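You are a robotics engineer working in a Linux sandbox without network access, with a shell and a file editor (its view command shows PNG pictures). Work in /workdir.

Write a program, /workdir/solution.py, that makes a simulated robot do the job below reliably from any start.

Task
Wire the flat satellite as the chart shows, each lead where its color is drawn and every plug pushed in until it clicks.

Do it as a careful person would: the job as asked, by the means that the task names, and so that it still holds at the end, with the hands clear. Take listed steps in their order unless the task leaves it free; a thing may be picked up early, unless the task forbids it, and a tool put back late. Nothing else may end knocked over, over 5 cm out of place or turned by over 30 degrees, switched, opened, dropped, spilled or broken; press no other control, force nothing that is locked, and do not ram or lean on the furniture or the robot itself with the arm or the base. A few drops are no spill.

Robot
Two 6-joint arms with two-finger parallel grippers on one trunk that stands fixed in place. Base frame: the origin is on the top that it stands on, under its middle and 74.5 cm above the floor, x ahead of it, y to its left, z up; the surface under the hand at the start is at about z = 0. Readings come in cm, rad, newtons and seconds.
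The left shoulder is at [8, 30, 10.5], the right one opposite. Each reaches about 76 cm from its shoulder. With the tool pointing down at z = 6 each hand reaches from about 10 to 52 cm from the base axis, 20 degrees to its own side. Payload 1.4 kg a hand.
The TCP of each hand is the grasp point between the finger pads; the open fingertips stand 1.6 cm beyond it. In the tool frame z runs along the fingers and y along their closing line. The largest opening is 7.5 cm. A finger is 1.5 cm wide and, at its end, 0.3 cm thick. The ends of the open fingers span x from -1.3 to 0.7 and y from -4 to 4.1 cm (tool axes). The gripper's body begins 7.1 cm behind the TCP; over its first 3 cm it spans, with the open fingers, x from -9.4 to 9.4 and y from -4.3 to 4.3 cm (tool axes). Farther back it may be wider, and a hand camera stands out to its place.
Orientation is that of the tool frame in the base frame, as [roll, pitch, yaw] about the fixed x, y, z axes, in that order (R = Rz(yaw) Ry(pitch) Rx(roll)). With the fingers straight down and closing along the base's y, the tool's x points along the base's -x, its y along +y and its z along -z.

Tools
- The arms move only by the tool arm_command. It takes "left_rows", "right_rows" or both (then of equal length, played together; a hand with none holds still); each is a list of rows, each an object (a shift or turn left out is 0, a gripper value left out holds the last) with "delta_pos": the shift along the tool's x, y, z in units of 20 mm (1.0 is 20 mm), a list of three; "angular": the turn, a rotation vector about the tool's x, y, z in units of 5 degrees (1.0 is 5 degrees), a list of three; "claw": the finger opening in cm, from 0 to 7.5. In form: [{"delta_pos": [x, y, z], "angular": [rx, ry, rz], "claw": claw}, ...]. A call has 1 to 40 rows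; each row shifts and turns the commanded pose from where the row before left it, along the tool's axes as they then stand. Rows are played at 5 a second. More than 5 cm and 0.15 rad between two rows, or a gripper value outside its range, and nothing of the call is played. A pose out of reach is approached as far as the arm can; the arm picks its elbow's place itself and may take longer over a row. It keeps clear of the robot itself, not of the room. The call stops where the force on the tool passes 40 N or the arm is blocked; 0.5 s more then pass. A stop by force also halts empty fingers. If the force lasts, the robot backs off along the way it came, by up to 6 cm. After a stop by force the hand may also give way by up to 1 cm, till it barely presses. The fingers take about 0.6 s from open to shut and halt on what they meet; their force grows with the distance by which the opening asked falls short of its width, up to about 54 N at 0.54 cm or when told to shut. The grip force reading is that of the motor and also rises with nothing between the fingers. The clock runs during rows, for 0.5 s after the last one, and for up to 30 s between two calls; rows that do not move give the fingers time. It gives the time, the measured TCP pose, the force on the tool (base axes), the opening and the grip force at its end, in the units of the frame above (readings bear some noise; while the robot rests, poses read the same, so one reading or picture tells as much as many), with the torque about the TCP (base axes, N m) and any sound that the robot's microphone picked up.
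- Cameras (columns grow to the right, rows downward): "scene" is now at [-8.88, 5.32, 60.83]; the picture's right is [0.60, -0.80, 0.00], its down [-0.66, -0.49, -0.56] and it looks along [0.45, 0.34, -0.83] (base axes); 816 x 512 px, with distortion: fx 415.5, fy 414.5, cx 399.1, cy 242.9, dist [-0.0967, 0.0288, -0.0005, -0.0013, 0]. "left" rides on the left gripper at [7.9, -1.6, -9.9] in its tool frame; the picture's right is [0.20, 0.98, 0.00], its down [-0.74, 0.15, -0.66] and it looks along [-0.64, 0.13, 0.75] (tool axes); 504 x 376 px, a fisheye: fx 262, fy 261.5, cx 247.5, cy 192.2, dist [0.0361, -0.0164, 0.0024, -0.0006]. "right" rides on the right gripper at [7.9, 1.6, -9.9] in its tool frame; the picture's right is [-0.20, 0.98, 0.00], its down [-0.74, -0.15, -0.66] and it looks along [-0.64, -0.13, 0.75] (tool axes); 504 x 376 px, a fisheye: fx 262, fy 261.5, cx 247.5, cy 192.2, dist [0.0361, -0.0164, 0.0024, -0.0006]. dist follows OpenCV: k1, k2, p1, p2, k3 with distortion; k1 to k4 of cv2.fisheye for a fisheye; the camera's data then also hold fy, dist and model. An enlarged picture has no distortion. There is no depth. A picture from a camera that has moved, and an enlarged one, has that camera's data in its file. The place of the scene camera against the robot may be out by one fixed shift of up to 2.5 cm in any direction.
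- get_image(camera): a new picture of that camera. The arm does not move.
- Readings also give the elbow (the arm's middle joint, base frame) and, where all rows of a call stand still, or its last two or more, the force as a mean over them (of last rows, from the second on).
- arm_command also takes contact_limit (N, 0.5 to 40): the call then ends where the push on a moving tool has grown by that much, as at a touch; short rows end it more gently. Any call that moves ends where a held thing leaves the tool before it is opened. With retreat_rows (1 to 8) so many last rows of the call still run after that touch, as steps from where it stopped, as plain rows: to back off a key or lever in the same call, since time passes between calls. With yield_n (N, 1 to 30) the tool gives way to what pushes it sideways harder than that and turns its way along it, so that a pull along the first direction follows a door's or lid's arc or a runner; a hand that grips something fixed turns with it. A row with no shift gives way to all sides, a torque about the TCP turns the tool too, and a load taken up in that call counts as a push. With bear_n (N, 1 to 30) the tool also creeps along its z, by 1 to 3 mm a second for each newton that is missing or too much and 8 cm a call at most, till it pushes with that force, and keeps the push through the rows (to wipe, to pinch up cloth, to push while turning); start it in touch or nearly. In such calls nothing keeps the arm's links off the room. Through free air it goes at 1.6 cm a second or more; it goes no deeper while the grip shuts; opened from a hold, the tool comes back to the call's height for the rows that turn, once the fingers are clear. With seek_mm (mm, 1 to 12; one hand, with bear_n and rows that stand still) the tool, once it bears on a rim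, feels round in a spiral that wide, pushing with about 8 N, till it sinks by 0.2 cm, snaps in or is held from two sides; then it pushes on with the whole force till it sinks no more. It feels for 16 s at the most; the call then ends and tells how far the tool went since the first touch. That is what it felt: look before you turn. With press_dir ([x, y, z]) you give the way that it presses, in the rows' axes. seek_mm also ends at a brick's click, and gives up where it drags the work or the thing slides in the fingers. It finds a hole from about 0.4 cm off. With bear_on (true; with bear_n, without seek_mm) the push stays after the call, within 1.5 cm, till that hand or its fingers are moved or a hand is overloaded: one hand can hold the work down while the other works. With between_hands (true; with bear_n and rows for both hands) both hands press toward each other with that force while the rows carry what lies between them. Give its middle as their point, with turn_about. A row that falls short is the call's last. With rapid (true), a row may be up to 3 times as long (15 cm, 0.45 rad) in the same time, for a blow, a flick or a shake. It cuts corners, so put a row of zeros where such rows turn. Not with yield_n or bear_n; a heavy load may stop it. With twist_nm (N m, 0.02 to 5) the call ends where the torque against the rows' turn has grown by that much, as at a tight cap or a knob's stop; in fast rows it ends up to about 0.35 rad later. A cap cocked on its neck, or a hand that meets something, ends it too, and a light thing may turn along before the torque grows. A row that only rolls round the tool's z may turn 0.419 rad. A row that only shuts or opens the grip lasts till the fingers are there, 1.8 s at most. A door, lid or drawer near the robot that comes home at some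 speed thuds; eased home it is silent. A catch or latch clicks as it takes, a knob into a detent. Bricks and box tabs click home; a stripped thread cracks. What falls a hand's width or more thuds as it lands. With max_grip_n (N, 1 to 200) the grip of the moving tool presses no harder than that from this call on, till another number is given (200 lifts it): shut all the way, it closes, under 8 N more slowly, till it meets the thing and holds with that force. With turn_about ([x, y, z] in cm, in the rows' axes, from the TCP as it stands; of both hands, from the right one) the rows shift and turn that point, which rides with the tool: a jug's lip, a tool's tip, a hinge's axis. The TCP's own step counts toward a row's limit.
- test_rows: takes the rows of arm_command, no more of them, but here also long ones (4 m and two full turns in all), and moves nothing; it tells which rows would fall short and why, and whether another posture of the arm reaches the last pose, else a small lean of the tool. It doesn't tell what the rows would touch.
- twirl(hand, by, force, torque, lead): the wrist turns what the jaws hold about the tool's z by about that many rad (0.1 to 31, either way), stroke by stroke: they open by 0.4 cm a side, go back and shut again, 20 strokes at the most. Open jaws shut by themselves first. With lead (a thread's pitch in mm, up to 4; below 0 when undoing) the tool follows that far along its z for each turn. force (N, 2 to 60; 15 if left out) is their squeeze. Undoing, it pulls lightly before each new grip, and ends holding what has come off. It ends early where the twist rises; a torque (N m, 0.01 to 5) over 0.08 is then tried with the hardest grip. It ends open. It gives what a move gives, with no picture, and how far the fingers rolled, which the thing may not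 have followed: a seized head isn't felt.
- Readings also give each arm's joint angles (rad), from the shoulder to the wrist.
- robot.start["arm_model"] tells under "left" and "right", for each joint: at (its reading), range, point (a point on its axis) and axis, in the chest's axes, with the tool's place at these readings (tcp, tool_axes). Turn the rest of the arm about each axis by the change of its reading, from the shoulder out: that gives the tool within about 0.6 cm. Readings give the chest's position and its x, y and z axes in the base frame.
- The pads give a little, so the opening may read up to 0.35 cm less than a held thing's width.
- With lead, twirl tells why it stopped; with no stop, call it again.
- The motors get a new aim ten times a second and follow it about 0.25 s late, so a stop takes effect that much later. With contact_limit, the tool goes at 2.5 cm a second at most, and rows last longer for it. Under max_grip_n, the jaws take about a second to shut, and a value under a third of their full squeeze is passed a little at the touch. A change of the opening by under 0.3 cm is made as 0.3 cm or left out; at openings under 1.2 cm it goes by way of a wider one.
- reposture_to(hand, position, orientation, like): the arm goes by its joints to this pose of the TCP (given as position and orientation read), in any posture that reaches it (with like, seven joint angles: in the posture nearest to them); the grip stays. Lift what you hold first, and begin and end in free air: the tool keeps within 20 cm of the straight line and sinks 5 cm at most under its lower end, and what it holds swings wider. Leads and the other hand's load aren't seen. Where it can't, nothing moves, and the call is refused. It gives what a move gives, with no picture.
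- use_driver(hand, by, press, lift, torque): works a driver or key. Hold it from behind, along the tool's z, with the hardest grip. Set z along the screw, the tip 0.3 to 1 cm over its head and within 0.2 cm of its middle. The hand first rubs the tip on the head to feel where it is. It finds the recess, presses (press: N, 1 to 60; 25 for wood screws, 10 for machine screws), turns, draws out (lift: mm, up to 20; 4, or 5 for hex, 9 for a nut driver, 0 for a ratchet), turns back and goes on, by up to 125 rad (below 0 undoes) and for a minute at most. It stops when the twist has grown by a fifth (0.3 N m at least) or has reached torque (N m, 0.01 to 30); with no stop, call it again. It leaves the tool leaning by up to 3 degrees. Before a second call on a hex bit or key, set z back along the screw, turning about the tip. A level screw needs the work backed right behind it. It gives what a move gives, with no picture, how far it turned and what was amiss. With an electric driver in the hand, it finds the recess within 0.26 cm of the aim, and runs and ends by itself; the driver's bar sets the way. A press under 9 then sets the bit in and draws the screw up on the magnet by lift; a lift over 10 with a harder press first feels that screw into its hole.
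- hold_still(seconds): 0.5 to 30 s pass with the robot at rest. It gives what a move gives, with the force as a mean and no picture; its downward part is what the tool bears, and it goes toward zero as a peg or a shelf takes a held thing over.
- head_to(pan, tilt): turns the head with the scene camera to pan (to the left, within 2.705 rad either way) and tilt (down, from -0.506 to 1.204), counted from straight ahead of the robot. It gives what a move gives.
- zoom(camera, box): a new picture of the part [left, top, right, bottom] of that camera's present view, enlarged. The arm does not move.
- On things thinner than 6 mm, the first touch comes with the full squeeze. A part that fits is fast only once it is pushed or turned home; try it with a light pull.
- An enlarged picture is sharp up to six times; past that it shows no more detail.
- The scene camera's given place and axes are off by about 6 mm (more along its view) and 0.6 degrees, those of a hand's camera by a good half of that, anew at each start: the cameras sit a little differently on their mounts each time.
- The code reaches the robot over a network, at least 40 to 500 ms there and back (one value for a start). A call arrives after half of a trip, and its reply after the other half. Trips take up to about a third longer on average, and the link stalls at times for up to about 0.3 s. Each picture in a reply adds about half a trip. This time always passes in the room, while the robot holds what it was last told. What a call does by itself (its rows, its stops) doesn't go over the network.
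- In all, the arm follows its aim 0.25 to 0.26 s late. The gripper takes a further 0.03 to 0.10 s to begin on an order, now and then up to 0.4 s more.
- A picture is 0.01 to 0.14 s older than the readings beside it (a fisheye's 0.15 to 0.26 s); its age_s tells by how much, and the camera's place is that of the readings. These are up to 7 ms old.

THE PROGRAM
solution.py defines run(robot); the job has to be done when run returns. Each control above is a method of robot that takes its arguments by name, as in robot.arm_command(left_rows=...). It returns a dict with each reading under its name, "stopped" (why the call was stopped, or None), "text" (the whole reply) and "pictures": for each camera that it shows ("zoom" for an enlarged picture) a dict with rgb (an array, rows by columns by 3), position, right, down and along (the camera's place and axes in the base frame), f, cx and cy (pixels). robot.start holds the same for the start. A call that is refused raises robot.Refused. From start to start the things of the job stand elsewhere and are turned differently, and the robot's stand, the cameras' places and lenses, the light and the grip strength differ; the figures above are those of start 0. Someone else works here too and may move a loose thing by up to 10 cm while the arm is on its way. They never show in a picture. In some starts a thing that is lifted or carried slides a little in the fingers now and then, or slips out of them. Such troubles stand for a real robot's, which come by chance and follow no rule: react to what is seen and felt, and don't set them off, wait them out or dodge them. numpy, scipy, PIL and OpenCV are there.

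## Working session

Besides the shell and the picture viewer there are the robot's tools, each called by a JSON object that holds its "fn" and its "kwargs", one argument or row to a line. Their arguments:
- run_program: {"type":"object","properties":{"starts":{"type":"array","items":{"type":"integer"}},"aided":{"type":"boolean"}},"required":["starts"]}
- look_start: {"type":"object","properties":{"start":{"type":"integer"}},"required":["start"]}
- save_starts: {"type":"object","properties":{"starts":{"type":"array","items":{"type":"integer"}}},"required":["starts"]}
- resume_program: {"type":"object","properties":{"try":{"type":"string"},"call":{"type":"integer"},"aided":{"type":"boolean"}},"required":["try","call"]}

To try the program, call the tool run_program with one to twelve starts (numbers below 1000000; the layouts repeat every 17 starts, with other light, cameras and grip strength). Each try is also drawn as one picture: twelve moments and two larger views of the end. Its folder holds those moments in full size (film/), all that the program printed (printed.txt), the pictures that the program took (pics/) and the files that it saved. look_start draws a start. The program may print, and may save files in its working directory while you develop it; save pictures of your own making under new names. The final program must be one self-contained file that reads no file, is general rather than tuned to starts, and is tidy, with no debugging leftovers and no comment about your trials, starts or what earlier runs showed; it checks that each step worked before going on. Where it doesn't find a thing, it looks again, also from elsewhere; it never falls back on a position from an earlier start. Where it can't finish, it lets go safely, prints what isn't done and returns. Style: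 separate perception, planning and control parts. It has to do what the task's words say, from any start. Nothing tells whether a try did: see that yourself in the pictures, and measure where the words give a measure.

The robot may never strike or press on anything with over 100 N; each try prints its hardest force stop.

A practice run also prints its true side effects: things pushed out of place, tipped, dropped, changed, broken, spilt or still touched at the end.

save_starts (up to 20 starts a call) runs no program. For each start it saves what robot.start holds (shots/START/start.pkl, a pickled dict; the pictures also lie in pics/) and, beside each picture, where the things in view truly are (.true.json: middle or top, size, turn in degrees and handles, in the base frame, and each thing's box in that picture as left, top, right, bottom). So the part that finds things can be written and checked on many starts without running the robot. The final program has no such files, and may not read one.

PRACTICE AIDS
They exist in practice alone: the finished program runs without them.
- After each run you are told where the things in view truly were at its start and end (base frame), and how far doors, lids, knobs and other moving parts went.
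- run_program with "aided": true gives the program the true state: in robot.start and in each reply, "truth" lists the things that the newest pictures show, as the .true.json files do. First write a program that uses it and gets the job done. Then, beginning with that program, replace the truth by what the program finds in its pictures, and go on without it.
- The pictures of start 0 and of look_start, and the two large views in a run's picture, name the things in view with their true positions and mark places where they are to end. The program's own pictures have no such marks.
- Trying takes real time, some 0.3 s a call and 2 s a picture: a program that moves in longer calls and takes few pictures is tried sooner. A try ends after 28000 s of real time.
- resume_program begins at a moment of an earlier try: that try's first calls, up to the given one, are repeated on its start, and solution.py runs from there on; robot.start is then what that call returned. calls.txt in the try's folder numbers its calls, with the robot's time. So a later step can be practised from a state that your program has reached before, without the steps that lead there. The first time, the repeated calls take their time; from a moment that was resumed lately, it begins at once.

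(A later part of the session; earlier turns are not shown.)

{"fn": "run_program", "kwargs": {
  "starts": [0,1,2,4,5,7,9,10,11,14],
  "aided": true
}}

```text
start 0: the program ran to its end; ended at 1337 s after 836 calls; force stops 0; side effects: none; picture: runs/021_start0/film.png
truly, at the start (base frame, cm): red lead middle [23.2, 46.8, 0.5]; red plug middle [13.0, 46.2, 0.7], turned -74.0 degrees; red plug middle [14.3, 42.3, 0.7], turned -75.0 degrees; orange lead middle [25.8, 48.6, 0.4]; orange plug middle [17.7, 55.0, 0.8], turned -115.0 degrees; orange plug middle [16.3, 51.0, 0.8], turned -119.0 degrees; yellow lead middle [16.1, 63.6, 0.3]; yellow plug middle [6.8, 59.7, 0.8], turned -55.0 degrees; yellow plug middle [9.2, 56.2, 0.8], turned -55.0 degrees; blue lead middle [34.5, -13.8, 0.3]; blue plug middle [24.5, -12.9, 0.8], turned -83.0 degrees; blue plug middle [24.9, -17.0, 0.8], turned -83.0 degrees; green lead middle [24.6, -6.9, 0.3]; green plug middle [14.4, -6.7, 0.8], turned -79.0 degrees; green plug middle [15.2, -10.8, 0.8], turned -79.0 degrees; wiring chart middle [50.8, 19.3, 13.3], turned -91.0 degrees
truly, at the end (base frame, cm): red lead middle [23.4, 46.5, 0.4]; orange lead middle [26.0, 48.3, 0.4]; yellow lead middle [37.9, 17.6, 5.2]; yellow plug middle [35.0, 15.3, 4.9], turned 165.0 degrees; yellow plug middle [35.0, 25.0, 4.9], turned -84.0 degrees; blue lead middle [34.5, -13.8, 0.3]; blue plug middle [24.5, -12.9, 0.8], turned -83.0 degrees; blue plug middle [24.9, -17.0, 0.8], turned -83.0 degrees; green lead middle [24.6, -6.9, 0.3]; green plug middle [14.4, -6.7, 0.8], turned -79.0 degrees; green plug middle [15.2, -10.8, 0.8], turned -79.0 degrees; wiring chart middle [50.8, 19.3, 13.3], turned -91.0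 degrees
With the yellow lead: the yellow plug did not click into RADIO POWER.
With the yellow lead: the yellow plug did not click into RADIO POWER.
END seated 2 real 3465

start 1: the program ran to its end; ended at 1090 s after 823 calls; force stops 0; side effects: none; picture: runs/021_start1/film.png
truly, at the start (base frame, cm): red lead middle [23.8, 35.5, 0.6]; red plug middle [14.6, 34.1, 0.8], turned -69.0 degrees; red plug middle [16.1, 30.2, 0.8], turned -69.0 degrees; orange lead middle [44.0, 49.2, 0.3]; orange plug middle [35.5, 54.6, 0.8], turned -110.0 degrees; orange plug middle [34.1, 50.6, 0.8], turned -110.0 degrees; yellow lead middle [36.7, 65.8, 0.3]; yellow plug middle [27.3, 69.4, 0.8], turned -99.0 degrees; yellow plug middle [26.7, 65.2, 0.8], turned -99.0 degrees; blue lead middle [47.1, -11.6, 0.3]; blue plug middle [37.5, -14.6, 0.8], turned -61.0 degrees; blue plug middle [39.6, -18.3, 0.8], turned -61.0 degrees; green lead middle [30.2, -10.0, 0.3]; green plug middle [23.3, -2.6, 0.8], turned -125.0 degrees; green plug middle [20.9, -6.1, 0.8], turned -125.0 degrees
truly, at the end (base frame, cm): red lead middle [23.8, 35.5, 0.6]; red plug middle [14.6, 34.1, 0.8], turned -69.0 degrees; red plug middle [16.1, 30.2, 0.8], turned -69.0 degrees; orange lead middle [45.5, 48.6, 0.3]; orange plug middle [35.5, 54.6, 0.8], turned -110.0 degrees; orange plug middle [37.1, 40.6, 0.8], turned -58.0 degrees; yellow lead middle [38.1, 50.9, 1.8]; yellow plug middle [31.1, 43.8, 0.8], turned -26.0 degrees; yellow plug middle [32.1, 48.8, 0.8], turned -6.0 degrees; blue lead middle [47.1, -11.6, 0.3]; blue plug middle [37.5, -14.6, 0.8], turned -61.0 degrees; blue plug middle [39.6, -18.3, 0.8], turned -61.0 degrees; green lead middle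 [30.2, -10.0, 0.3]; green plug middle [23.3, -2.6, 0.8], turned -125.0 degrees; wiring chart middle [62.6, 16.0, 13.3], turned -91.0 degrees
With the yellow lead: the yellow plug did not click into POWER B.
With the yellow lead: the yellow plug did not click into POWER B.
With the yellow lead: the yellow plug did not click into POWER B.
END seated 0 real 3088

start 2: the program ran to its end; ended at 1342 s after 878 calls; force stops 0; side effects: none; picture: runs/021_start2/film.png
truly, at the start (base frame, cm): red lead middle [26.0, 38.9, 0.5]; red plug middle [16.9, 35.3, 0.8], turned -64.0 degrees; red plug middle [18.8, 31.5, 0.8], turned -64.0 degrees; orange lead middle [28.3, 42.7, 0.6]; orange plug middle [20.8, 49.3, 0.8], turned -123.0 degrees; orange plug middle [18.5, 45.8, 0.8], turned -123.0 degrees; yellow lead middle [48.4, 75.8, 0.3]; yellow plug middle [39.4, 71.2, 0.8], turned -51.0 degrees; yellow plug middle [42.0, 68.0, 0.8], turned -51.0 degrees; blue lead middle [24.9, -16.5, 0.3]; blue plug middle [16.6, -10.8, 0.8], turned -113.0 degrees; blue plug middle [15.0, -14.6, 0.8], turned -113.0 degrees; green lead middle [29.4, -0.1, 0.5]; green plug middle [21.1, 6.2, 0.8], turned -109.0 degrees; green plug middle [19.8, 2.2, 0.8], turned -109.0 degrees; heater collar middle [35.5, 103.0, 1.4], turned -90.0 degrees
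truly, at the end (base frame, cm): red lead middle [26.0, 38.9, 0.5]; red plug middle [16.9, 35.3, 0.8], turned -64.0 degrees; red plug middle [18.8, 31.5, 0.8], turned -64.0 degrees; orange lead middle [28.3, 42.7, 0.6]; yellow lead middle [33.3, 56.6, 0.3]; yellow plug middle [29.3, 51.7, 0.8], turned 69.0 degrees; yellow plug middle [32.7, 46.7, 0.9], turned -173.0 degrees; blue lead middle [24.9, -16.5, 0.3]; green lead middle [29.4, -0.1, 0.5]; green plug middle [21.1, 6.2, 0.8], turned -109.0 degrees; green plug middle [19.8, 2.2, 0.8], turned -109.0 degrees; wiring chart middle [61.8, 24.7, 13.3], turned -88.0 degrees
With the yellow lead: no yellow plug was found where it can be taken.
With the yellow lead: the yellow plug did not click into POWER B.
With the yellow lead: the yellow plug did not click into POWER B.
With the yellow lead: the yellow plug did not click into POWER B.
END seated 0 real 3415

start 4: the program ran to its end; ended at 274 s after 166 calls; force stops 0; side effects: fs blue lead b is still touched; picture: runs/021_start4/film.png
truly, at the start (base frame, cm): red lead middle [31.8, 51.3, 0.3]; red plug middle [21.9, 49.1, 0.8], turned -64.0 degrees; red plug middle [23.9, 44.7, 0.8], turned -62.0 degrees; orange lead middle [21.4, 48.0, 0.3]; orange plug middle [11.3, 47.2, 0.8], turned -73.0 degrees; orange plug middle [12.5, 43.1, 0.8], turned -73.0 degrees; yellow lead middle [17.3, 65.6, 0.3]; yellow plug middle [7.6, 68.6, 0.8], turned -95.0 degrees; yellow plug middle [7.2, 64.5, 0.8], turned -95.0 degrees; blue lead middle [13.9, -9.7, 0.3]; blue plug middle [3.8, -9.7, 0.8], turned -78.0 degrees; blue plug middle [4.7, -13.8, 0.8], turned -78.0 degrees; green lead middle [24.9, -7.5, 0.4]; green plug middle [15.2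, -4.5, 0.8], turned -95.0 degrees; green plug middle [14.8, -8.7, 0.8], turned -95.0 degrees; wiring chart middle [46.3, 23.6, 13.3], turned -85.0 degrees
truly, at the end (base frame, cm): red plug middle [25.9, 41.9, 0.8], turned -45.0 degrees; orange lead middle [21.4, 48.0, 0.3]; orange plug middle [11.3, 47.1, 0.8], turned -74.0 degrees; blue lead middle [25.4, 1.0, 6.8]; blue plug middle [30.0, 9.7, 4.9], turned -106.0 degrees; blue plug middle [14.5, 0.1, 6.6], turned -12.0 degrees; green lead middle [24.8, -1.2, 1.8]; green plug middle [15.3, -1.9, 0.7], turned 91.0 degrees; green plug middle [15.3, -4.1, 0.9], turned 141.0 degrees; wiring chart middle [46.3, 23.6, 13.3], turned -85.0 degrees
With the blue lead: the left arm fell short.
With the blue lead: the plug does not turn upright in this grip.
Traceback (most recent call last):
  File "solution.py", line 1593, in wire
    self.connect(color)
    ~~~~~~~~~~~~^^^^^^^
  File "solution.py", line 1547, in connect
    return self.plug_in(color, min(sockets, key=lambda name: np.linalg.norm(self.room.board @ socket_point(name) - grasp.plug.p)))
           ~~~~~~~~~~~~^^^^^^^^^^^^^^^^^^^^^^^^^^^^^^^^^^^^^^^^^^^^^^^^^^^^^^^^^^^^^^^^^^^^^^^^^^^^^^^^^^^^^^^^^^^^^^^^^^^^^^^^^^^
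  File "solution.py", line 1506, in plug_in
    self.tip_upright(color, socket)
    ~~~~~~~~~~~~~~~~^^^^^^^^^^^^^^^
  File "solution.py", line 1439, in tip_upright
    raise Setback('the plug does not turn upright in this grip')
<run_path>.Setback: the plug does not turn upright in this grip

During handling of the above exception, another exception occurred:

Traceback (most recent call last):
  File "solution.py", line 1702, in run
    else: _run(robot)
          ~~~~^^^^^^^
  File "solution.py", line 1620, in run
    job.wire_all()
    ~~~~~~~~~~~~^^
  File "solution.py", line 1603, in wire_all
    self.wire(color)
    ~~~~~~~~~^^^^^^^
  File "solution.py", line 1597, in wire
    self.recover(color)
    ~~~~~~~~~~~~^^^^^^^
  File "solution.py", line 1558, in recover
    self.lay_down(arm, color)
    ~~~~~~~~~~~~~^^^^^^^^^^^^
  File "solution.py", line 1382, in lay_down
    others = [find_cable(view, other) for view in (self.first_view, view.at(arm.tool() @ view.pose))
              ~~~~~~~~~~^^^^^^^^^^^^^
  File "solution.py", line 641, in find_cable
    return view.on_plane(np.c_[cols, rows][::4], 0.3)
           ~~~~~~~~~~~~~^^^^^^^^^^^^^^^^^^^^^^^^^^^^^
  File "solution.py", line 231, in on_plane
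    rays = self.rays(pixels)
  File "solution.py", line 227, in rays
    rays = np.concatenate([flat.reshape(pixels.shape), np.ones(pixels.shape[:-1] + (1,))], -1) @ self.pose.R.T
                           ^^^^^^^^^^^^
AttributeError: 'NoneType' object has no attribute 'reshape'
Traceback (most recent call last):
  File "solution.py", line 1593, in wire
    self.connect(color)
    ~~~~~~
END seated 3 real 612

start 5: the program ran to its end; ended at 1235 s after 866 calls; force stops 0; side effects: none; picture: runs/021_start5/film.png
truly, at the start (base frame, cm): red lead middle [23.2, 36.9, 0.7]; red plug middle [17.6, 37.4, 0.8], turned -130.0 degrees; red plug middle [14.9, 34.2, 0.8], turned -130.0 degrees; orange lead middle [44.3, 54.7, 0.3]; orange plug middle [34.2, 54.8, 0.8], turned -78.0 degrees; orange plug middle [35.1, 50.7, 0.8], turned -78.0 degrees; yellow lead middle [35.8, 72.9, 0.3]; yellow plug middle [26.5, 68.8, 0.8], turned -54.0 degrees; yellow plug middle [29.0, 65.4, 0.8], turned -54.0 degrees; blue lead middle [45.5, -18.0, 0.3]; blue plug middle [36.0, -14.6, 0.8], turned -97.0 degrees; blue plug middle [35.5, -18.8, 0.8], turned -97.0 degrees; green lead middle [35.1, -10.1, 0.3]; green plug middle [27.2, -4.0, 0.8], turned -120.0 degrees; green plug middle [25.1, -7.6, 0.8], turned -120.0 degrees
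truly, at the end (base frame, cm): red lead middle [23.2, 36.9, 0.7]; red plug middle [17.6, 37.4, 0.8], turned -130.0 degrees; red plug middle [14.9, 34.2, 0.8], turned -130.0 degrees; orange lead middle [44.3, 54.7, 0.3]; orange plug middle [34.2, 54.8, 0.8], turned -78.0 degrees; orange plug middle [35.1, 50.7, 0.8], turned -78.0 degrees; yellow lead middle [36.9, 49.9, 1.3]; yellow plug middle [30.6, 44.8, 1.1], turned -27.0 degrees; yellow plug middle [33.7, 48.2, 0.9], turned -63.0 degrees; blue lead middle [45.5, -18.0, 0.3]; blue plug middle [36.0, -14.6, 0.8], turned -97.0 degrees; blue plug middle [35.5, -18.8, 0.8], turned -97.0 degrees; green lead middle [35.1, -10.1, 0.3]; green plug middle [27.2, -4.0, 0.8], turned -120.0 degrees; green plug middle [25.1, -7.6, 0.8], turned -120.0 degrees; wiring chart middle [61.8, 18.1, 13.3], turned -93.0 degrees
With the yellow lead: the yellow plug did not click into POWER B.
With the yellow lead: the yellow plug did not click into POWER B.
With the yellow lead: the yellow plug did not click into POWER B.
END seated 0 real 3070

start 7: the program ran to its end; ended at 667 s after 382 calls; force stops 0; side effects: fs blue lead b is still touched; fs yellow lead is still touched; picture: runs/021_start7/film.png
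truly, at the start (base frame, cm): red lead middle [34.4, 48.2, 0.3]; red plug middle [24.3, 47.3, 0.8], turned -72.0 degrees; red plug middle [25.6, 43.4, 0.8], turned -73.0 degrees; orange lead middle [19.8, 48.0, 0.3]; orange plug middle [10.8, 52.7, 0.8], turned -105.0 degrees; orange plug middle [9.7, 48.7, 0.8], turned -105.0 degrees; yellow lead middle [15.7, 64.3, 0.3]; yellow plug middle [5.6, 62.9, 0.8], turned -70.0 degrees; yellow plug middle [7.1, 59.0, 0.8], turned -70.0 degrees; blue lead middle [21.0, -6.0, 0.3]; blue plug middle [11.0, -4.6, 0.8], turned -86.0 degrees; blue plug middle [11.3, -8.8, 0.8], turned -86.0 degrees; green lead middle [15.5, 3.4, 0.5]; green plug middle [7.2, 8.9, 0.8], turned -80.0 degrees; green plug middle [7.9, 4.8, 0.8], turned -80.0 degrees; wiring chart middle [52.6, 19.9, 13.3], turned -88.0 degrees
truly, at the end (base frame, cm): red lead middle [34.5, 48.0, 0.3]; red plug middle [24.4, 47.1, 0.8], turned -76.0 degrees; red plug middle [25.6, 43.4, 0.8], turned -76.0 degrees; orange lead middle [19.8, 48.0, 0.3]; orange plug middle [10.8, 52.7, 0.8], turned -106.0 degrees; orange plug middle [9.7, 48.7, 0.8], turned -105.0 degrees; yellow lead middle [33.2, 16.9, 6.9]; yellow plug middle [35.0, 15.3, 4.9], turned 179.0 degrees; yellow plug middle [35.0, 25.0, 4.9], turned -85.0 degrees; blue lead middle [41.1, 6.4, 7.9]; blue plug middle [33.9, 0.2, 1.1], turned -118.0 degrees; blue plug middle [34.9, 9.8, 7.2], turned -147.0 degrees; green lead middle [15.5, 3.4, 0.5]; wiring chart middle [52.6, 19.9, 13.3], turned -88.0 degrees
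With the blue lead: the blue plug did not click into RADIO LINK.
Traceback (most recent call last):
  File "solution.py", line 1593, in wire
    self.connect(color)
    ~~~~~~~~~~~~^^^^^^^
  File "solution.py", line 1547, in connect
    return self.plug_in(color, min(sockets, key=lambda name: np.linalg.norm(self.room.board @ socket_point(name) - grasp.plug.p)))
           ~~~~~~~~~~~~^^^^^^^^^^^^^^^^^^^^^^^^^^^^^^^^^^^^^^^^^^^^^^^^^^^^^^^^^^^^^^^^^^^^^^^^^^^^^^^^^^^^^^^^^^^^^^^^^^^^^^^^^^^
  File "solution.py", line 1511, in plug_in
    raise Setback(f'the {color} plug did not click into {socket}')
<run_path>.Setback: the blue plug did not click into RADIO LINK

During handling of the above exception, another exception occurred:

Traceback (most recent call last):
  File "solution.py", line 1702, in run
    else: _run(robot)
          ~~~~^^^^^^^
  File "solution.py", line 1620, in run
    job.wire_all()
    ~~~~~~~~~~~~^^
  File "solution.py", line 1603, in wire_all
    self.wire(color)
    ~~~~~~~~~^^^^^^^
  File "solution.py", line 1597, in wire
    self.recover(color)
    ~~~~~~~~~~~~^^^^^^^
  File "solution.py", line 1558, in recover
    self.lay_down(arm, color)
    ~~~~~~~~~~~~~^^^^^^^^^^^^
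  File "solution.py", line 1382, in lay_down
    others = [find_cable(view, other) for view in (self.first_view, view.at(arm.tool() @ view.pose))
              ~~~~~~~~~~^^^^^^^^^^^^^
  File "solution.py", line 641, in find_cable
    return view.on_plane(np.c_[cols, rows][::4], 0.3)
           ~~~~~~~~~~~~~^^^^^^^^^^^^^^^^^^^^^^^^^^^^^
  File "solution.py", line 231, in on_plane
    rays = self.rays(pixels)
  File "solution.py", line 227, in rays
    rays = np.concatenate([flat.reshape(pixels.shape), np.ones(pixels.shape[:-1] + (1,))], -1) @ self.pose.R.T
                           ^^^^^^^^^^^^
AttributeError: 'NoneType' object has no attribute 'reshape'
Traceback (most recent call last):
  File "solution.py", line 1593, in wire
    self.connect(color)
    ~~~~~~
END seated 2 real 1574

start 9: the program ran to its end; ended at 1172 s after 773 calls; force stops 0; side effects: fs blue lead a is still touched; fs blue lead b is still touched; fs blue lead is still touched; picture: runs/021_start9/film.png
truly, at the start (base frame, cm): red lead middle [32.6, 49.6, 0.5]; red plug middle [22.5, 48.8, 0.8], turned -74.0 degrees; red plug middle [23.7, 44.7, 0.7], turned -73.0 degrees; orange lead middle [23.8, 50.0, 0.3]; orange plug middle [13.7, 51.3, 0.8], turned -85.0 degrees; orange plug middle [14.1, 47.1, 0.8], turned -85.0 degrees; yellow lead middle [23.3, 59.6, 0.3]; yellow plug middle [13.2, 59.7, 0.8], turned -79.0 degrees; yellow plug middle [14.1, 55.6, 0.8], turned -79.0 degrees; blue lead middle [31.6, -23.0, 0.3]; blue plug middle [23.1, -17.5, 0.8], turned -111.0 degrees; blue plug middle [21.6, -21.4, 0.8], turned -111.0 degrees; green lead middle [19.4, -0.6, 0.3]; green plug middle [9.1, -0.1, 0.8], turned -55.0 degrees; green plug middle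 [11.5, -3.5, 0.8], turned -55.0 degrees; wiring chart middle [50.5, 20.2, 13.3], turned -90.0 degrees
truly, at the end (base frame, cm): yellow lead middle [32.6, 16.1, 6.7]; yellow plug middle [35.0, 25.0, 4.9], turned -84.0 degrees; yellow plug middle [35.0, 15.3, 4.9], turned 30.0 degrees; blue lead middle [40.0, 5.3, 11.8]; blue plug middle [35.6, 8.1, 7.9], turned -109.0 degrees; blue plug middle [34.8, 9.7, 7.4], turned -174.0 degrees; green lead middle [19.4, -0.6, 0.3]; green plug middle [9.1, -0.1, 0.8], turned -55.0 degrees; green plug middle [11.5, -3.5, 0.8], turned -55.0 degrees; wiring chart middle [50.5, 20.2, 13.3], turned -90.0 degrees
With the blue lead: the plug is not plain to see in the fingers.
With the blue lead: the blue plug did not click into RADIO LINK.
Traceback (most recent call last):
  File "solution.py", line 1593, in wire
    self.connect(color)
    ~~~~~~~~~~~~^^^^^^^
  File "solution.py", line 1547, in connect
    return self.plug_in(color, min(sockets, key=lambda name: np.linalg.norm(self.room.board @ socket_point(name) - grasp.plug.p)))
           ~~~~~~~~~~~~^^^^^^^^^^^^^^^^^^^^^^^^^^^^^^^^^^^^^^^^^^^^^^^^^^^^^^^^^^^^^^^^^^^^^^^^^^^^^^^^^^^^^^^^^^^^^^^^^^^^^^^^^^^
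  File "solution.py", line 1511, in plug_in
    raise Setback(f'the {color} plug did not click into {socket}')
<run_path>.Setback: the blue plug did not click into RADIO LINK

During handling of the above exception, another exception occurred:

Traceback (most recent call last):
  File "solution.py", line 1702, in run
    else: _run(robot)
          ~~~~^^^^^^^
  File "solution.py", line 1620, in run
    job.wire_all()
    ~~~~~~~~~~~~^^
  File "solution.py", line 1603, in wire_all
    self.wire(color)
    ~~~~~~~~~^^^^^^^
  File "solution.py", line 1597, in wire
    self.recover(color)
    ~~~~~~~~~~~~^^^^^^^
  File "solution.py", line 1558, in recover
    self.lay_down(arm, color)
    ~~~~~~~~~~~~~^^^^^^^^^^^^
  File "solution.py", line 1382, in lay_down
    others = [find_cable(view, other) for view in (self.first_view, view.at(arm.tool() @ view.pose))
              ~~~~~~~~~~^^^^^^^^^^^^^
  File "solution.py", line 641, in find_cable
    return view.on_plane(np.c_[cols, rows][::4], 0.3)
           ~~~~~~~~~~~~~^^^^^^^^^^^^^^^^^^^^^^^^^^^^^
  File "solution.py", line 231, in on_plane
    rays = self.rays(pixels)
  File "solution.py", line 227, in rays
    rays = np.concatenate([flat.reshape(pixels.shape), np.ones(pixels.shape[:-1] + (1,))], -1) @ self.pose.R.T
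                           ^^^^^^^^^^^^
AttributeError: 'NoneType' object has no attribute 'reshape'
Traceback (most recent call last):
  File "solution.py", line 1593, in wire
    self.connect(color)
    ~~~~~~
END seated 2 real 3276

start 10: the program ran to its end; ended at 1335 s after 895 calls; force stops 0; side effects: none; picture: runs/021_start10/film.png
truly, at the start (base frame, cm): red lead middle [24.6, 39.5, 0.3]; orange lead middle [26.0, 54.5, 0.3]; orange plug middle [15.9, 55.3, 0.8], turned -83.0 degrees; orange plug middle [16.5, 51.1, 0.8], turned -83.0 degrees; yellow lead middle [40.9, 67.2, 0.3]; yellow plug middle [31.6, 71.1, 0.8], turned -100.0 degrees; yellow plug middle [30.8, 67.0, 0.8], turned -100.0 degrees; blue lead middle [48.2, -21.1, 0.3]; blue plug middle [40.5, -14.6, 0.8], turned -118.0 degrees; blue plug middle [38.5, -18.3, 0.8], turned -118.0 degrees; green lead middle [31.7, -7.2, 0.3]; green plug middle [24.0, -0.7, 0.8], turned -118.0 degrees; green plug middle [22.0, -4.4, 0.8], turned -118.0 degrees; wiring chart middle [61.5, 19.7, 13.3], turned -94.0 degrees
truly, at the end (base frame, cm): red lead middle [24.6, 39.5, 0.3]; red plug middle [15.9, 38.1, 0.8], turned -91.0 degrees; red plug middle [15.9, 33.9, 0.8], turned -91.0 degrees; orange lead middle [26.1, 54.5, 0.3]; orange plug middle [15.9, 55.3, 0.8], turned -82.0 degrees; yellow lead middle [23.6, 52.3, 1.3]; yellow plug middle [20.4, 45.3, 0.8], turned 105.0 degrees; yellow plug middle [31.8, 48.1, 0.8], turned -162.0 degrees; blue lead middle [48.2, -21.1, 0.3]; blue plug middle [40.5, -14.6, 0.8], turned -118.0 degrees; blue plug middle [38.5, -18.3, 0.8], turned -118.0 degrees; green lead middle [31.7, -7.2, 0.3]; green plug middle [24.0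, -0.7, 0.8], turned -118.0 degrees; green plug middle [22.0, -4.4, 0.8], turned -118.0 degrees
With the yellow lead: the yellow plug did not click into POWER B.
With the yellow lead: the yellow plug did not click into POWER B.
With the yellow lead: the plug does not turn upright in this grip.
With the yellow lead: the yellow plug did not click into POWER B.
END seated 0 real 3176

start 11: the program ran to its end; ended at 375 s after 278 calls; force stops 0; side effects: fs yellow lead a is still touched; fs yellow lead is still touched; picture: runs/021_start11/film.png
truly, at the start (base frame, cm): red lead middle [25.5, 38.9, 0.7]; red plug middle [17.5, 40.2, 0.8], turned -116.0 degrees; red plug middle [15.6, 36.4, 0.8], turned -116.0 degrees; orange lead middle [44.9, 52.1, 0.3]; orange plug middle [37.1, 58.6, 0.8], turned -118.0 degrees; orange plug middle [35.2, 54.9, 0.8], turned -118.0 degrees; yellow lead middle [33.7, 61.7, 0.3]; yellow plug middle [24.9, 64.5, 0.8], turned -112.0 degrees; yellow plug middle [23.4, 60.6, 0.8], turned -112.0 degrees; blue lead middle [19.9, -16.4, 0.3]; blue plug middle [12.0, -10.1, 0.8], turned -117.0 degrees; blue plug middle [10.1, -13.8, 0.8], turned -117.0 degrees; green lead middle [28.5, -3.0, 0.3]; green plug middle [18.3, -4.6, 0.8], turned -63.0 degrees; green plug middle [20.2, -8.4, 0.8], turned -63.0 degrees; heater collar middle [30.5, 103.0, 1.4], turned -90.0 degrees
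truly, at the end (base frame, cm): red lead middle [25.5, 38.9, 0.7]; orange lead middle [44.9, 52.1, 0.3]; yellow lead middle [44.3, 29.4, 8.0]; yellow plug middle [39.5, 25.0, 6.8], turned -117.0 degrees; yellow plug middle [37.2, 39.6, 1.4], turned 63.0 degrees; blue lead middle [19.9, -16.4, 0.3]; green lead middle [28.5, -3.0, 0.3]; green plug middle [18.3, -4.6, 0.8], turned -63.0 degrees; green plug middle [20.2, -8.4, 0.8], turned -63.0 degrees; wiring chart middle [57.2, 14.5, 13.3], turned -88.0 degrees
With the yellow lead: the yellow plug did not click into POWER B.
Traceback (most recent call last):
  File "solution.py", line 1593, in wire
    self.connect(color)
    ~~~~~~~~~~~~^^^^^^^
  File "solution.py", line 1547, in connect
    return self.plug_in(color, min(sockets, key=lambda name: np.linalg.norm(self.room.board @ socket_point(name) - grasp.plug.p)))
           ~~~~~~~~~~~~^^^^^^^^^^^^^^^^^^^^^^^^^^^^^^^^^^^^^^^^^^^^^^^^^^^^^^^^^^^^^^^^^^^^^^^^^^^^^^^^^^^^^^^^^^^^^^^^^^^^^^^^^^^
  File "solution.py", line 1511, in plug_in
    raise Setback(f'the {color} plug did not click into {socket}')
<run_path>.Setback: the yellow plug did not click into POWER B

During handling of the above exception, another exception occurred:

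Traceback (most recent call last):
  File "solution.py", line 1702, in run
    else: _run(robot)
          ~~~~^^^^^^^
  File "solution.py", line 1620, in run
    job.wire_all()
    ~~~~~~~~~~~~^^
  File "solution.py", line 1603, in wire_all
    self.wire(color)
    ~~~~~~~~~^^^^^^^
  File "solution.py", line 1597, in wire
    self.recover(color)
    ~~~~~~~~~~~~^^^^^^^
  File "solution.py", line 1558, in recover
    self.lay_down(arm, color)
    ~~~~~~~~~~~~~^^^^^^^^^^^^
  File "solution.py", line 1382, in lay_down
    others = [find_cable(view, other) for view in (self.first_view, view.at(arm.tool() @ view.pose))
              ~~~~~~~~~~^^^^^^^^^^^^^
  File "solution.py", line 641, in find_cable
    return view.on_plane(np.c_[cols, rows][::4], 0.3)
           ~~~~~~~~~~~~~^^^^^^^^^^^^^^^^^^^^^^^^^^^^^
  File "solution.py", line 231, in on_plane
    rays = self.rays(pixels)
  File "solution.py", line 227, in rays
    rays = np.concatenate([flat.reshape(pixels.shape), np.ones(pixels.shape[:-1] + (1,))], -1) @ self.pose.R.T
                           ^^^^^^^^^^^^
AttributeError: 'NoneType' object has no attribute 'reshape'
Traceback (most recent call last):
  File "solution.py", line 1593, in wire
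    self.connect(color)
    ~~~~~~
END seated 0 real 917

start 14: the program ran to its end; ended at 1287 s after 929 calls; force stops 0; side effects: fs blue lead a is still touched; fs yellow lead is still touched; fs blue lead is still touched; picture: runs/021_start14/film.png
truly, at the start (base frame, cm): red lead middle [36.2, 45.8, 0.3]; red plug middle [26.3, 47.2, 0.8], turned -86.0 degrees; red plug middle [26.6, 43.0, 0.8], turned -86.0 degrees; orange lead middle [20.0, 44.7, 0.4]; orange plug middle [13.6, 43.7, 0.8], turned -113.0 degrees; orange plug middle [12.0, 39.8, 0.8], turned -113.0 degrees; yellow lead middle [18.4, 51.9, 0.3]; yellow plug middle [8.3, 52.5, 0.8], turned -81.0 degrees; yellow plug middle [9.0, 48.4, 0.8], turned -81.0 degrees; blue lead middle [33.4, -24.0, 0.3]; blue plug middle [24.8, -18.8, 0.8], turned -110.0 degrees; blue plug middle [23.4, -22.7, 0.8], turned -110.0 degrees; green lead middle [18.6, -1.4, 0.5]; green plug middle [11.1, 5.6, 0.8], turned -118.0 degrees; green plug middle [9.1, 1.9, 0.8], turned -118.0 degrees; heater collar middle [25.5, 103.0, 1.4], turned -90.0 degrees
truly, at the end (base frame, cm): yellow lead middle [36.3, 15.9, 7.3]; yellow plug middle [35.0, 15.3, 4.9], turned 176.0 degrees; yellow plug middle [35.0, 25.0, 4.9], turned -86.0 degrees; blue lead middle [37.7, 2.7, 3.4]; blue plug middle [34.6, 9.7, 6.9], turned 149.0 degrees; blue plug middle [28.6, -6.1, 0.8], turned -56.0 degrees; green lead middle [18.6, -1.4, 0.5]; green plug middle [11.1, 5.6, 0.8], turned -118.0 degrees; green plug middle [9.1, 1.9, 0.8], turned -118.0 degrees; wiring chart middle [51.8, 18.9, 13.3], turned -86.0 degrees
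With the yellow lead: the yellow plug did not click into RADIO POWER.
With the blue lead: the blue plug did not click into RADIO LINK.
With the blue lead: the blue plug did not click into RADIO LINK.
Traceback (most recent call last):
  File "solution.py", line 1593, in wire
    self.connect(color)
    ~~~~~~~~~~~~^^^^^^^
  File "solution.py", line 1547, in connect
    return self.plug_in(color, min(sockets, key=lambda name: np.linalg.norm(self.room.board @ socket_point(name) - grasp.plug.p)))
           ~~~~~~~~~~~~^^^^^^^^^^^^^^^^^^^^^^^^^^^^^^^^^^^^^^^^^^^^^^^^^^^^^^^^^^^^^^^^^^^^^^^^^^^^^^^^^^^^^^^^^^^^^^^^^^^^^^^^^^^
  File "solution.py", line 1511, in plug_in
    raise Setback(f'the {color} plug did not click into {socket}')
<run_path>.Setback: the blue plug did not click into RADIO LINK

During handling of the above exception, another exception occurred:

Traceback (most recent call last):
  File "solution.py", line 1702, in run
    else: _run(robot)
          ~~~~^^^^^^^
  File "solution.py", line 1620, in run
    job.wire_all()
    ~~~~~~~~~~~~^^
  File "solution.py", line 1603, in wire_all
    self.wire(color)
    ~~~~~~~~~^^^^^^^
  File "solution.py", line 1597, in wire
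    self.recover(color)
    ~~~~~~~~~~~~^^^^^^^
  File "solution.py", line 1558, in recover
    self.lay_down(arm, color)
    ~~~~~~~~~~~~~^^^^^^^^^^^^
  File "solution.py", line 1382, in lay_down
    others = [find_cable(view, other) for view in (self.first_view, view.at(arm.tool() @ view.pose))
              ~~~~~~~~~~^^^^^^^^^^^^^
  File "solution.py", line 641, in find_cable
    return view.on_plane(np.c_[cols, rows][::4], 0.3)
           ~~~~~~~~~~~~~^^^^^^^^^^^^^^^^^^^^^^^^^^^^^
  File "solution.py", line 231, in on_plane
    rays = self.rays(pixels)
  File "solution.py", line 227, in rays
    rays = np.concatenate([flat.reshape(pixels.shape), np.ones(pixels.shape[:-1] + (1,))], -1) @ self.pose.R.T
                           ^^^^^^^^^^^^
AttributeError: 'NoneType' object has no attribute 'reshape'
Traceback (most recent call last):
  File "solution.py", line 1593, in wire
    self.connect(color)
    ~~~~~~
END seated 2 real 3532
```

```bash
cd /workdir; head -120 runs/021_start1/log.txt | cut -c1-220
```

```text
0s #0 mount left [-0.1  -0.3  -0.04] 0.9991739719034799
0s #0 mount right [ 0.28  0.39 -0.44] 0.9800218410008747
7s #5 board 0.8565083146095276 10 [34.47 19.43  5.11]
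10s #8 chart ({'red': ['POWER BAT', 'BATTERY OUT'], 'orange': ['POWER A', 'COMPUTER POWER'], 'yellow': ['POWER B', 'RADIO POWER'], 'green': ['COMPUTER SUN', 'SENSOR OUT'], 'blue': ['RADIO LINK', 'COMPUTER LINK']}, np.flo
15s #10 sight 82 [-0.76  0.14 -0.3 ] [ 0.69  4.36 -4.98]
15s #10 offsets [-1.79 -0.48 -0.43 -3.4  -0.42  2.74] [35.07 20.23  3.6 ]
18s #12 sight 94 [0.42 0.05 0.15] [-0.02  0.23  0.07]
18s #12 offsets [-0.67 -0.03 -0.81 -3.62 -0.24  3.77] [35.44 19.58  3.6 ]
21s #14 sight 95 [ 0.19 -0.11  0.14] [-0.23 -0.01 -0.06]
21s #14 offsets [-0.2   0.13 -0.92 -3.62 -0.12  4.27] [35.47 19.27  3.6 ]
21s #14 ========= yellow ['POWER B', 'RADIO POWER'] real 36
26s #16 sight 51 [-0.32 -0.01 -0.14] [-0.31  0.33  0.14]
26s #16 offsets [ 0.13  0.03 -0.89 -3.59 -0.1   4.62] [35.34 19.1   3.6 ]
26s #16 hand sees yellow [28.81 64.5   0.65] yaw -59 s0.20 TRUE [26.7, 65.2, 0.8] yaw -189 tilt 90; [-5.82 52.67  0.65] yaw -95 s0.16 TRUE [26.7, 65.2, 0.8] yaw -189 tilt 90; [-5.92 56.3   0.68] yaw -11 s0.12 TRUE [26.7,
26s #16 grasp left (True, -0.2, 0, 0, 0) [28.81 64.5   0.65]
31s #18 sight 0
31s #18 hand sees yellow [28.61 64.82  0.71] yaw 170 s0.61 TRUE [26.7, 65.2, 0.8] yaw -189 tilt 90; [29.21 68.97  0.56] yaw 171 s0.61 TRUE [27.3, 69.4, 0.8] yaw -189 tilt 90; 
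37s #20 sight 0
37s #20 hand sees yellow [28.5  65.07  0.54] yaw 171 s0.62 TRUE [26.7, 65.2, 0.8] yaw -189 tilt 90; [29.14 69.24  0.6 ] yaw 172 s0.62 TRUE [27.3, 69.4, 0.8] yaw -189 tilt 90; 
38s #22 refine [28.16 65.1   0.86] d [-0.34  0.02  0.31] yaw 172 rise 6 [1.   0.08 0.94]  TRUE [26.7, 65.2, 0.8] yaw -189 tilt 90
44s #26 down err [0.22 0.03 0.26] held [ 0.99 -0.07  1.27] th 85 F [0.2, 0.0, 1.9]
47s #28 wall (-3.0, 18.2, 1.5707963267948966)
52s #30 held [ 0.93 -0.04  1.43] th 83.7 [0.94 0.53 1.  ] w 1.35 at [32.41 40.71  6.84] tilt 57 TRUE [30.4, 40.9, 7.0] yaw -87 tilt 54
58s #34  tip err [-0.    0.62 -0.5 ] lag [ 0.1 -0.1 -0.5  1.  -2.2 -0.2] w 1.43
60s #35  tip err [ 0.    0.19 -0.05] lag [ 0.  -0.4 -0.4  1.1 -2.8 -0.3] w 1.45
61s #36  tip err [ 0.02 -0.18 -0.04] lag [-0.2 -0.5 -0.3  0.9 -2.5 -0.1] w 1.45
64s #39 held [ 0.13 -0.05  2.11] th 17.4 [1.   0.53 1.  ] w 1.36 at [32.31 39.28  7.78] tilt 0 TRUE [30.4, 39.3, 7.9] yaw -79 tilt 1
64s #39 yaw POWER B -5.0
69s #41 sight 45 [ 0.09 -0.03  0.04] [-0.08  0.15 -0.13]
69s #41 offsets [ 0.09  0.03 -0.86 -3.63 -0.09  4.61] [35.38 19.12  3.6 ]
69s #42 held [0.17 0.03 1.99] th 17.1 [1.  0.4 1. ] w 1.36 at [46.78 24.97  8.65] tilt 1 TRUE [44.7, 25.4, 8.7] yaw -172 tilt 1
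72s #44 sight 46 [0.09 0.03 0.01] [0.06 0.18 0.03]
72s #45 held [0.19 0.05 1.98] th 17.2 [1.  0.4 1. ] w 1.36 at [46.92 24.63  7.08] tilt 0 TRUE [44.8, 25.0, 7.1] yaw -174 tilt 1
75s #46 aim [0.08 0.05 0.19]
77s #47 aim [-0.02 -0.09 -0.13]
80s #48 aim [-0.09 -0.07 -0.13]
82s #49 aim [-0.03  0.08 -0.29]
85s #50 aim [-0.02  0.06 -0.02]
85s #50 before push  TRUE [45.0, 25.0, 6.2] yaw -173 tilt 0
87s #51  push [ 0.01  0.01 -0.29] F [4.0, -0.7, 5.4] 1.7 
88s #52  push [ 0.01  0.03 -0.37] F [2.5, 0.7, 5.7] 1.8 
89s #53  push [ 0.01  0.04 -0.4 ] F [0.3, 1.4, 4.4] 2.2 
90s #54  push [ 0.01  0.03 -0.41] F [3.4, 0.4, 5.4] 2.6 
92s #55  push [ 0.01  0.03 -0.39] F [1.1, 0.4, 5.6] 3.0 
93s #56  push [ 0.    0.04 -0.4 ] F [3.4, -0.1, 6.3] 3.4 
94s #57  push [-0.    0.04 -0.4 ] F [1.5, -0.4, 6.8] 3.8 
95s #58  push [ 0.01  0.04 -0.41] F [2.1, -0.3, 6.3] 4.1 
96s #59  push [-0.01  0.02 -0.42] F [-1.2, 1.3, 5.5] 4.5 
98s #60  push [ 0.    0.06 -0.48] F [2.1, 1.3, 8.5] 4.7 
99s #61  push [-0.    0.05 -0.47] F [-0.6, 0.0, 7.7] 5.1 
100s #62  push [-0.01  0.02 -0.5 ] F [0.4, 1.4, 8.0] 5.4 
100s #62 missed  TRUE [45.0, 25.0, 5.5] yaw -173 tilt 1
102s #64 sight 45 [0.1  0.06 0.02] [-0.08  0.23  0.  ]
102s #65 held [0.18 0.05 2.02] th 17.2 [1.   0.37 1.  ] w 1.36 at [46.98 24.66  7.54] tilt 1 TRUE [44.9, 25.0, 7.6] yaw -173 tilt 0
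105s #67 sight 44 [ 0.09 -0.01  0.02] [0.06 0.15 0.04]
105s #68 held [0.16 0.03 2.04] th 17.3 [1.   0.37 1.  ] w 1.36 at [47.1  24.66  6.7 ] tilt 0 TRUE [45.0, 25.1, 6.7] yaw -173 tilt 0
109s #69 aim [-0.    0.08 -0.12]
111s #70 aim [ 0.04 -0.13  0.14]
114s #71 aim [-0.12 -0.01 -0.14]
116s #72 aim [ 0.03  0.   -0.02]
116s #72 before push  TRUE [45.0, 25.0, 6.3] yaw -173 tilt 0
118s #73  push [ 0.08  0.01 -0.25] F [1.8, -0.4, 4.7] 1.8 
119s #74  push [ 0.06 -0.01 -0.34] F [3.5, 0.3, 5.7] 2.0 
120s #75  push [ 0.05 -0.   -0.33] F [2.4, 0.8, 6.0] 2.5 
122s #76  push [ 0.06 -0.   -0.36] F [2.6, -0.2, 5.5] 2.9 
123s #77  push [ 0.04 -0.   -0.46] F [3.1, 0.4, 6.0] 2.9 
124s #78  push [ 0.04  0.01 -0.48] F [-2.8, 1.4, 4.8] 3.3 
125s #79  push [ 0.04  0.01 -0.49] F [-0.1, 0.7, 6.4] 3.8 
127s #80  push [ 0.03  0.01 -0.5 ] F [-1.7, 1.6, 5.9] 4.2 
128s #81  push [ 0.03  0.01 -0.5 ] F [-0.5, 1.3, 6.7] 4.6 
129s #82  push [ 0.03  0.02 -0.51] F [-0.7, 0.2, 7.6] 5.0 
130s #83  push [ 0.02  0.01 -0.52] F [1.8, 0.9, 8.3] 5.4 
131s #84  push [ 0.02  0.03 -0.52] F [0.2, 0.4, 7.9] 5.9 
131s #84 missed  TRUE [45.0, 25.0, 5.5] yaw -173 tilt 0
133s #86 sight 46 [0.11 0.08 0.03] [-0.06  0.24  0.08]
133s #87 held [0.18 0.03 1.95] th 17.0 [1.   0.38 1.  ] w 1.36 at [46.9  24.68  7.46] tilt 0 TRUE [44.8, 25.0, 7.4] yaw -173 tilt 1
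137s #89 sight 43 [0.06 0.01 0.03] [0.08 0.1  0.03]
137s #90 held [0.21 0.04 1.93] th 17.1 [1.   0.32 1.  ] w 1.36 at [47.36 24.69  6.74] tilt 0 TRUE [45.3, 25.1, 6.7] yaw -173 tilt 0
140s #91 aim [-0.06  0.04 -0.16]
140s #91 before push  TRUE [45.1, 25.0, 6.0] yaw -173 tilt 1
142s #92  push [-0.12  0.02 -0.22] F [2.3, 0.5, 6.0] 2.1 
143s #93  push [-0.14  0.04 -0.28] F [3.6, 0.5, 7.1] 2.4 
144s #94  push [-0.14  0.05 -0.29] F [1.4, 0.4, 5.2] 2.9 
145s #95  push [-0.14  0.04 -0.29] F [0.0, 0.8, 5.5] 3.4 
146s #96  push [-0.14  0.06 -0.29] F [-1.7, 0.7, 4.9] 3.9 
148s #97  push [-0.16  0.02 -0.39] F [0.9, -0.2, 6.2] 4.0 
149s #98  push [-0.14  0.05 -0.44] F [1.7, -0.5, 7.5] 4.3 
150s #99  push [-0.15  0.06 -0.44] F [1.3, -0.7, 8.5] 4.8 
151s #100  push [-0.14  0.04 -0.44] F [-3.2, 1.2, 5.6] 5.3 
152s #101  push [-0.15  0.03 -0.44] F [0.0, 1.3, 7.5] 5.8 
154s #102  push [-0.15  0.04 -0.45] F [-0.6, 1.4, 8.8] 6.3 
155s #103  push [-0.15  0.03 -0.47] F [1.0, 0.3, 10.0] 6.7 
155s #103 missed  TRUE [45.0, 25.0, 5.5] yaw -173 tilt 1
157s #105 sight 42 [0.1  0.13 0.05] [-0.04  0.12  0.21]
157s #106 held [0.16 0.02 1.99] th 18.0 [1.   0.32 1.  ] w 1.36 at [47.12 24.69  6.93] tilt 2 TRUE [45.0, 25.0, 6.9] yaw -173 tilt 1
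160s #108 sight 40 [ 0.06 -0.01  0.04] [0.13 0.06 0.05]
160s #109 held [0.28 0.   1.85] th 16.6 [1.   0.51 1.  ] w 1.36 at [46.8  24.82  6.37] tilt 1 TRUE [44.8, 25.2, 6.3] yaw -173 tilt 0
164s #110 aim [ 0.04 -0.11  0.32]
166s #111 aim [ 0.01 -0.08  0.08]
166s #111 before push  TRUE [45.0, 24.9, 6.2] yaw -173 tilt 1
168s #112  push [ 0.26 -0.01  0.07] F [3.5, 0.3, 6.7] 2.9 
169s #113  push [0.25 0.01 0.06] F [2.3, 0.4, 7.9] 3.5 
170s #114  push [ 0.24 -0.    0.06] F [3.1, 0.4, 7.9] 4.1 
171s #115  push [0.25 0.01 0.06] F [1.3, 0.0, 7.1] 4.6 
172s #116  push [0.24 0.03 0.05] F [0.7, 0.2, 8.1] 5.1 
174s #117  push [ 0.24 -0.01  0.05] F [-3.0, 1.7, 6.1] 5.7 
175s #118  push [ 0.23 -0.    0.05] F [2.0, 0.2, 10.5] 6.2 
176s #119  push [ 0.23 -0.    0.05] F [1.8, 0.3, 10.1] 6.8 
177s #120  push [0.25 0.02 0.01] F [-1.3, 0.8, 9.6] 7.2 
178s #121  push [ 0.25  0.04 -0.  ] F [1.5, -0.3, 11.2] 7.5 
180s #122  push [ 0.25 -0.01  0.01] F [-3.3, 0.6, 8.8] 7.9 
181s #123  push [ 0.24  0.01 -0.  ] F [0.1, 0.2, 10.4] 8.2 
181s #123 missed  TRUE [45.2, 25.0, 5.9] yaw -173 tilt 1
183s #124 yaw POWER B 15.0
186s #126 sight 42 [ 0.08  0.09 -0.  ] [0.06 0.1  0.15]
186s #126 offsets [ 0.12  0.   -0.83 -3.65 -0.09  4.63] [35.38 19.12  3.6 ]
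186s #127 held [0.17 0.03 2.01] th 17.1 [1.   0.39 0.88] w 1.36 at [47.09 24.68  8.2 ] tilt 1 TRUE [45.0, 25.0, 8.2] yaw -154 tilt 1
189s #129 sight 44 [ 0.08 -0.01  0.03] [ 0.03 -0.02  0.03]
189s #130 held [0.14 0.01 2.03] th 17.6 [0.97 0.44 1.  ] w 1.36 at [47.08 24.84  6.65] tilt 1 TRUE [44.9, 25.2, 6.7] yaw -154 tilt 1
192s #131 aim [-0.06  0.03 -0.07]
```

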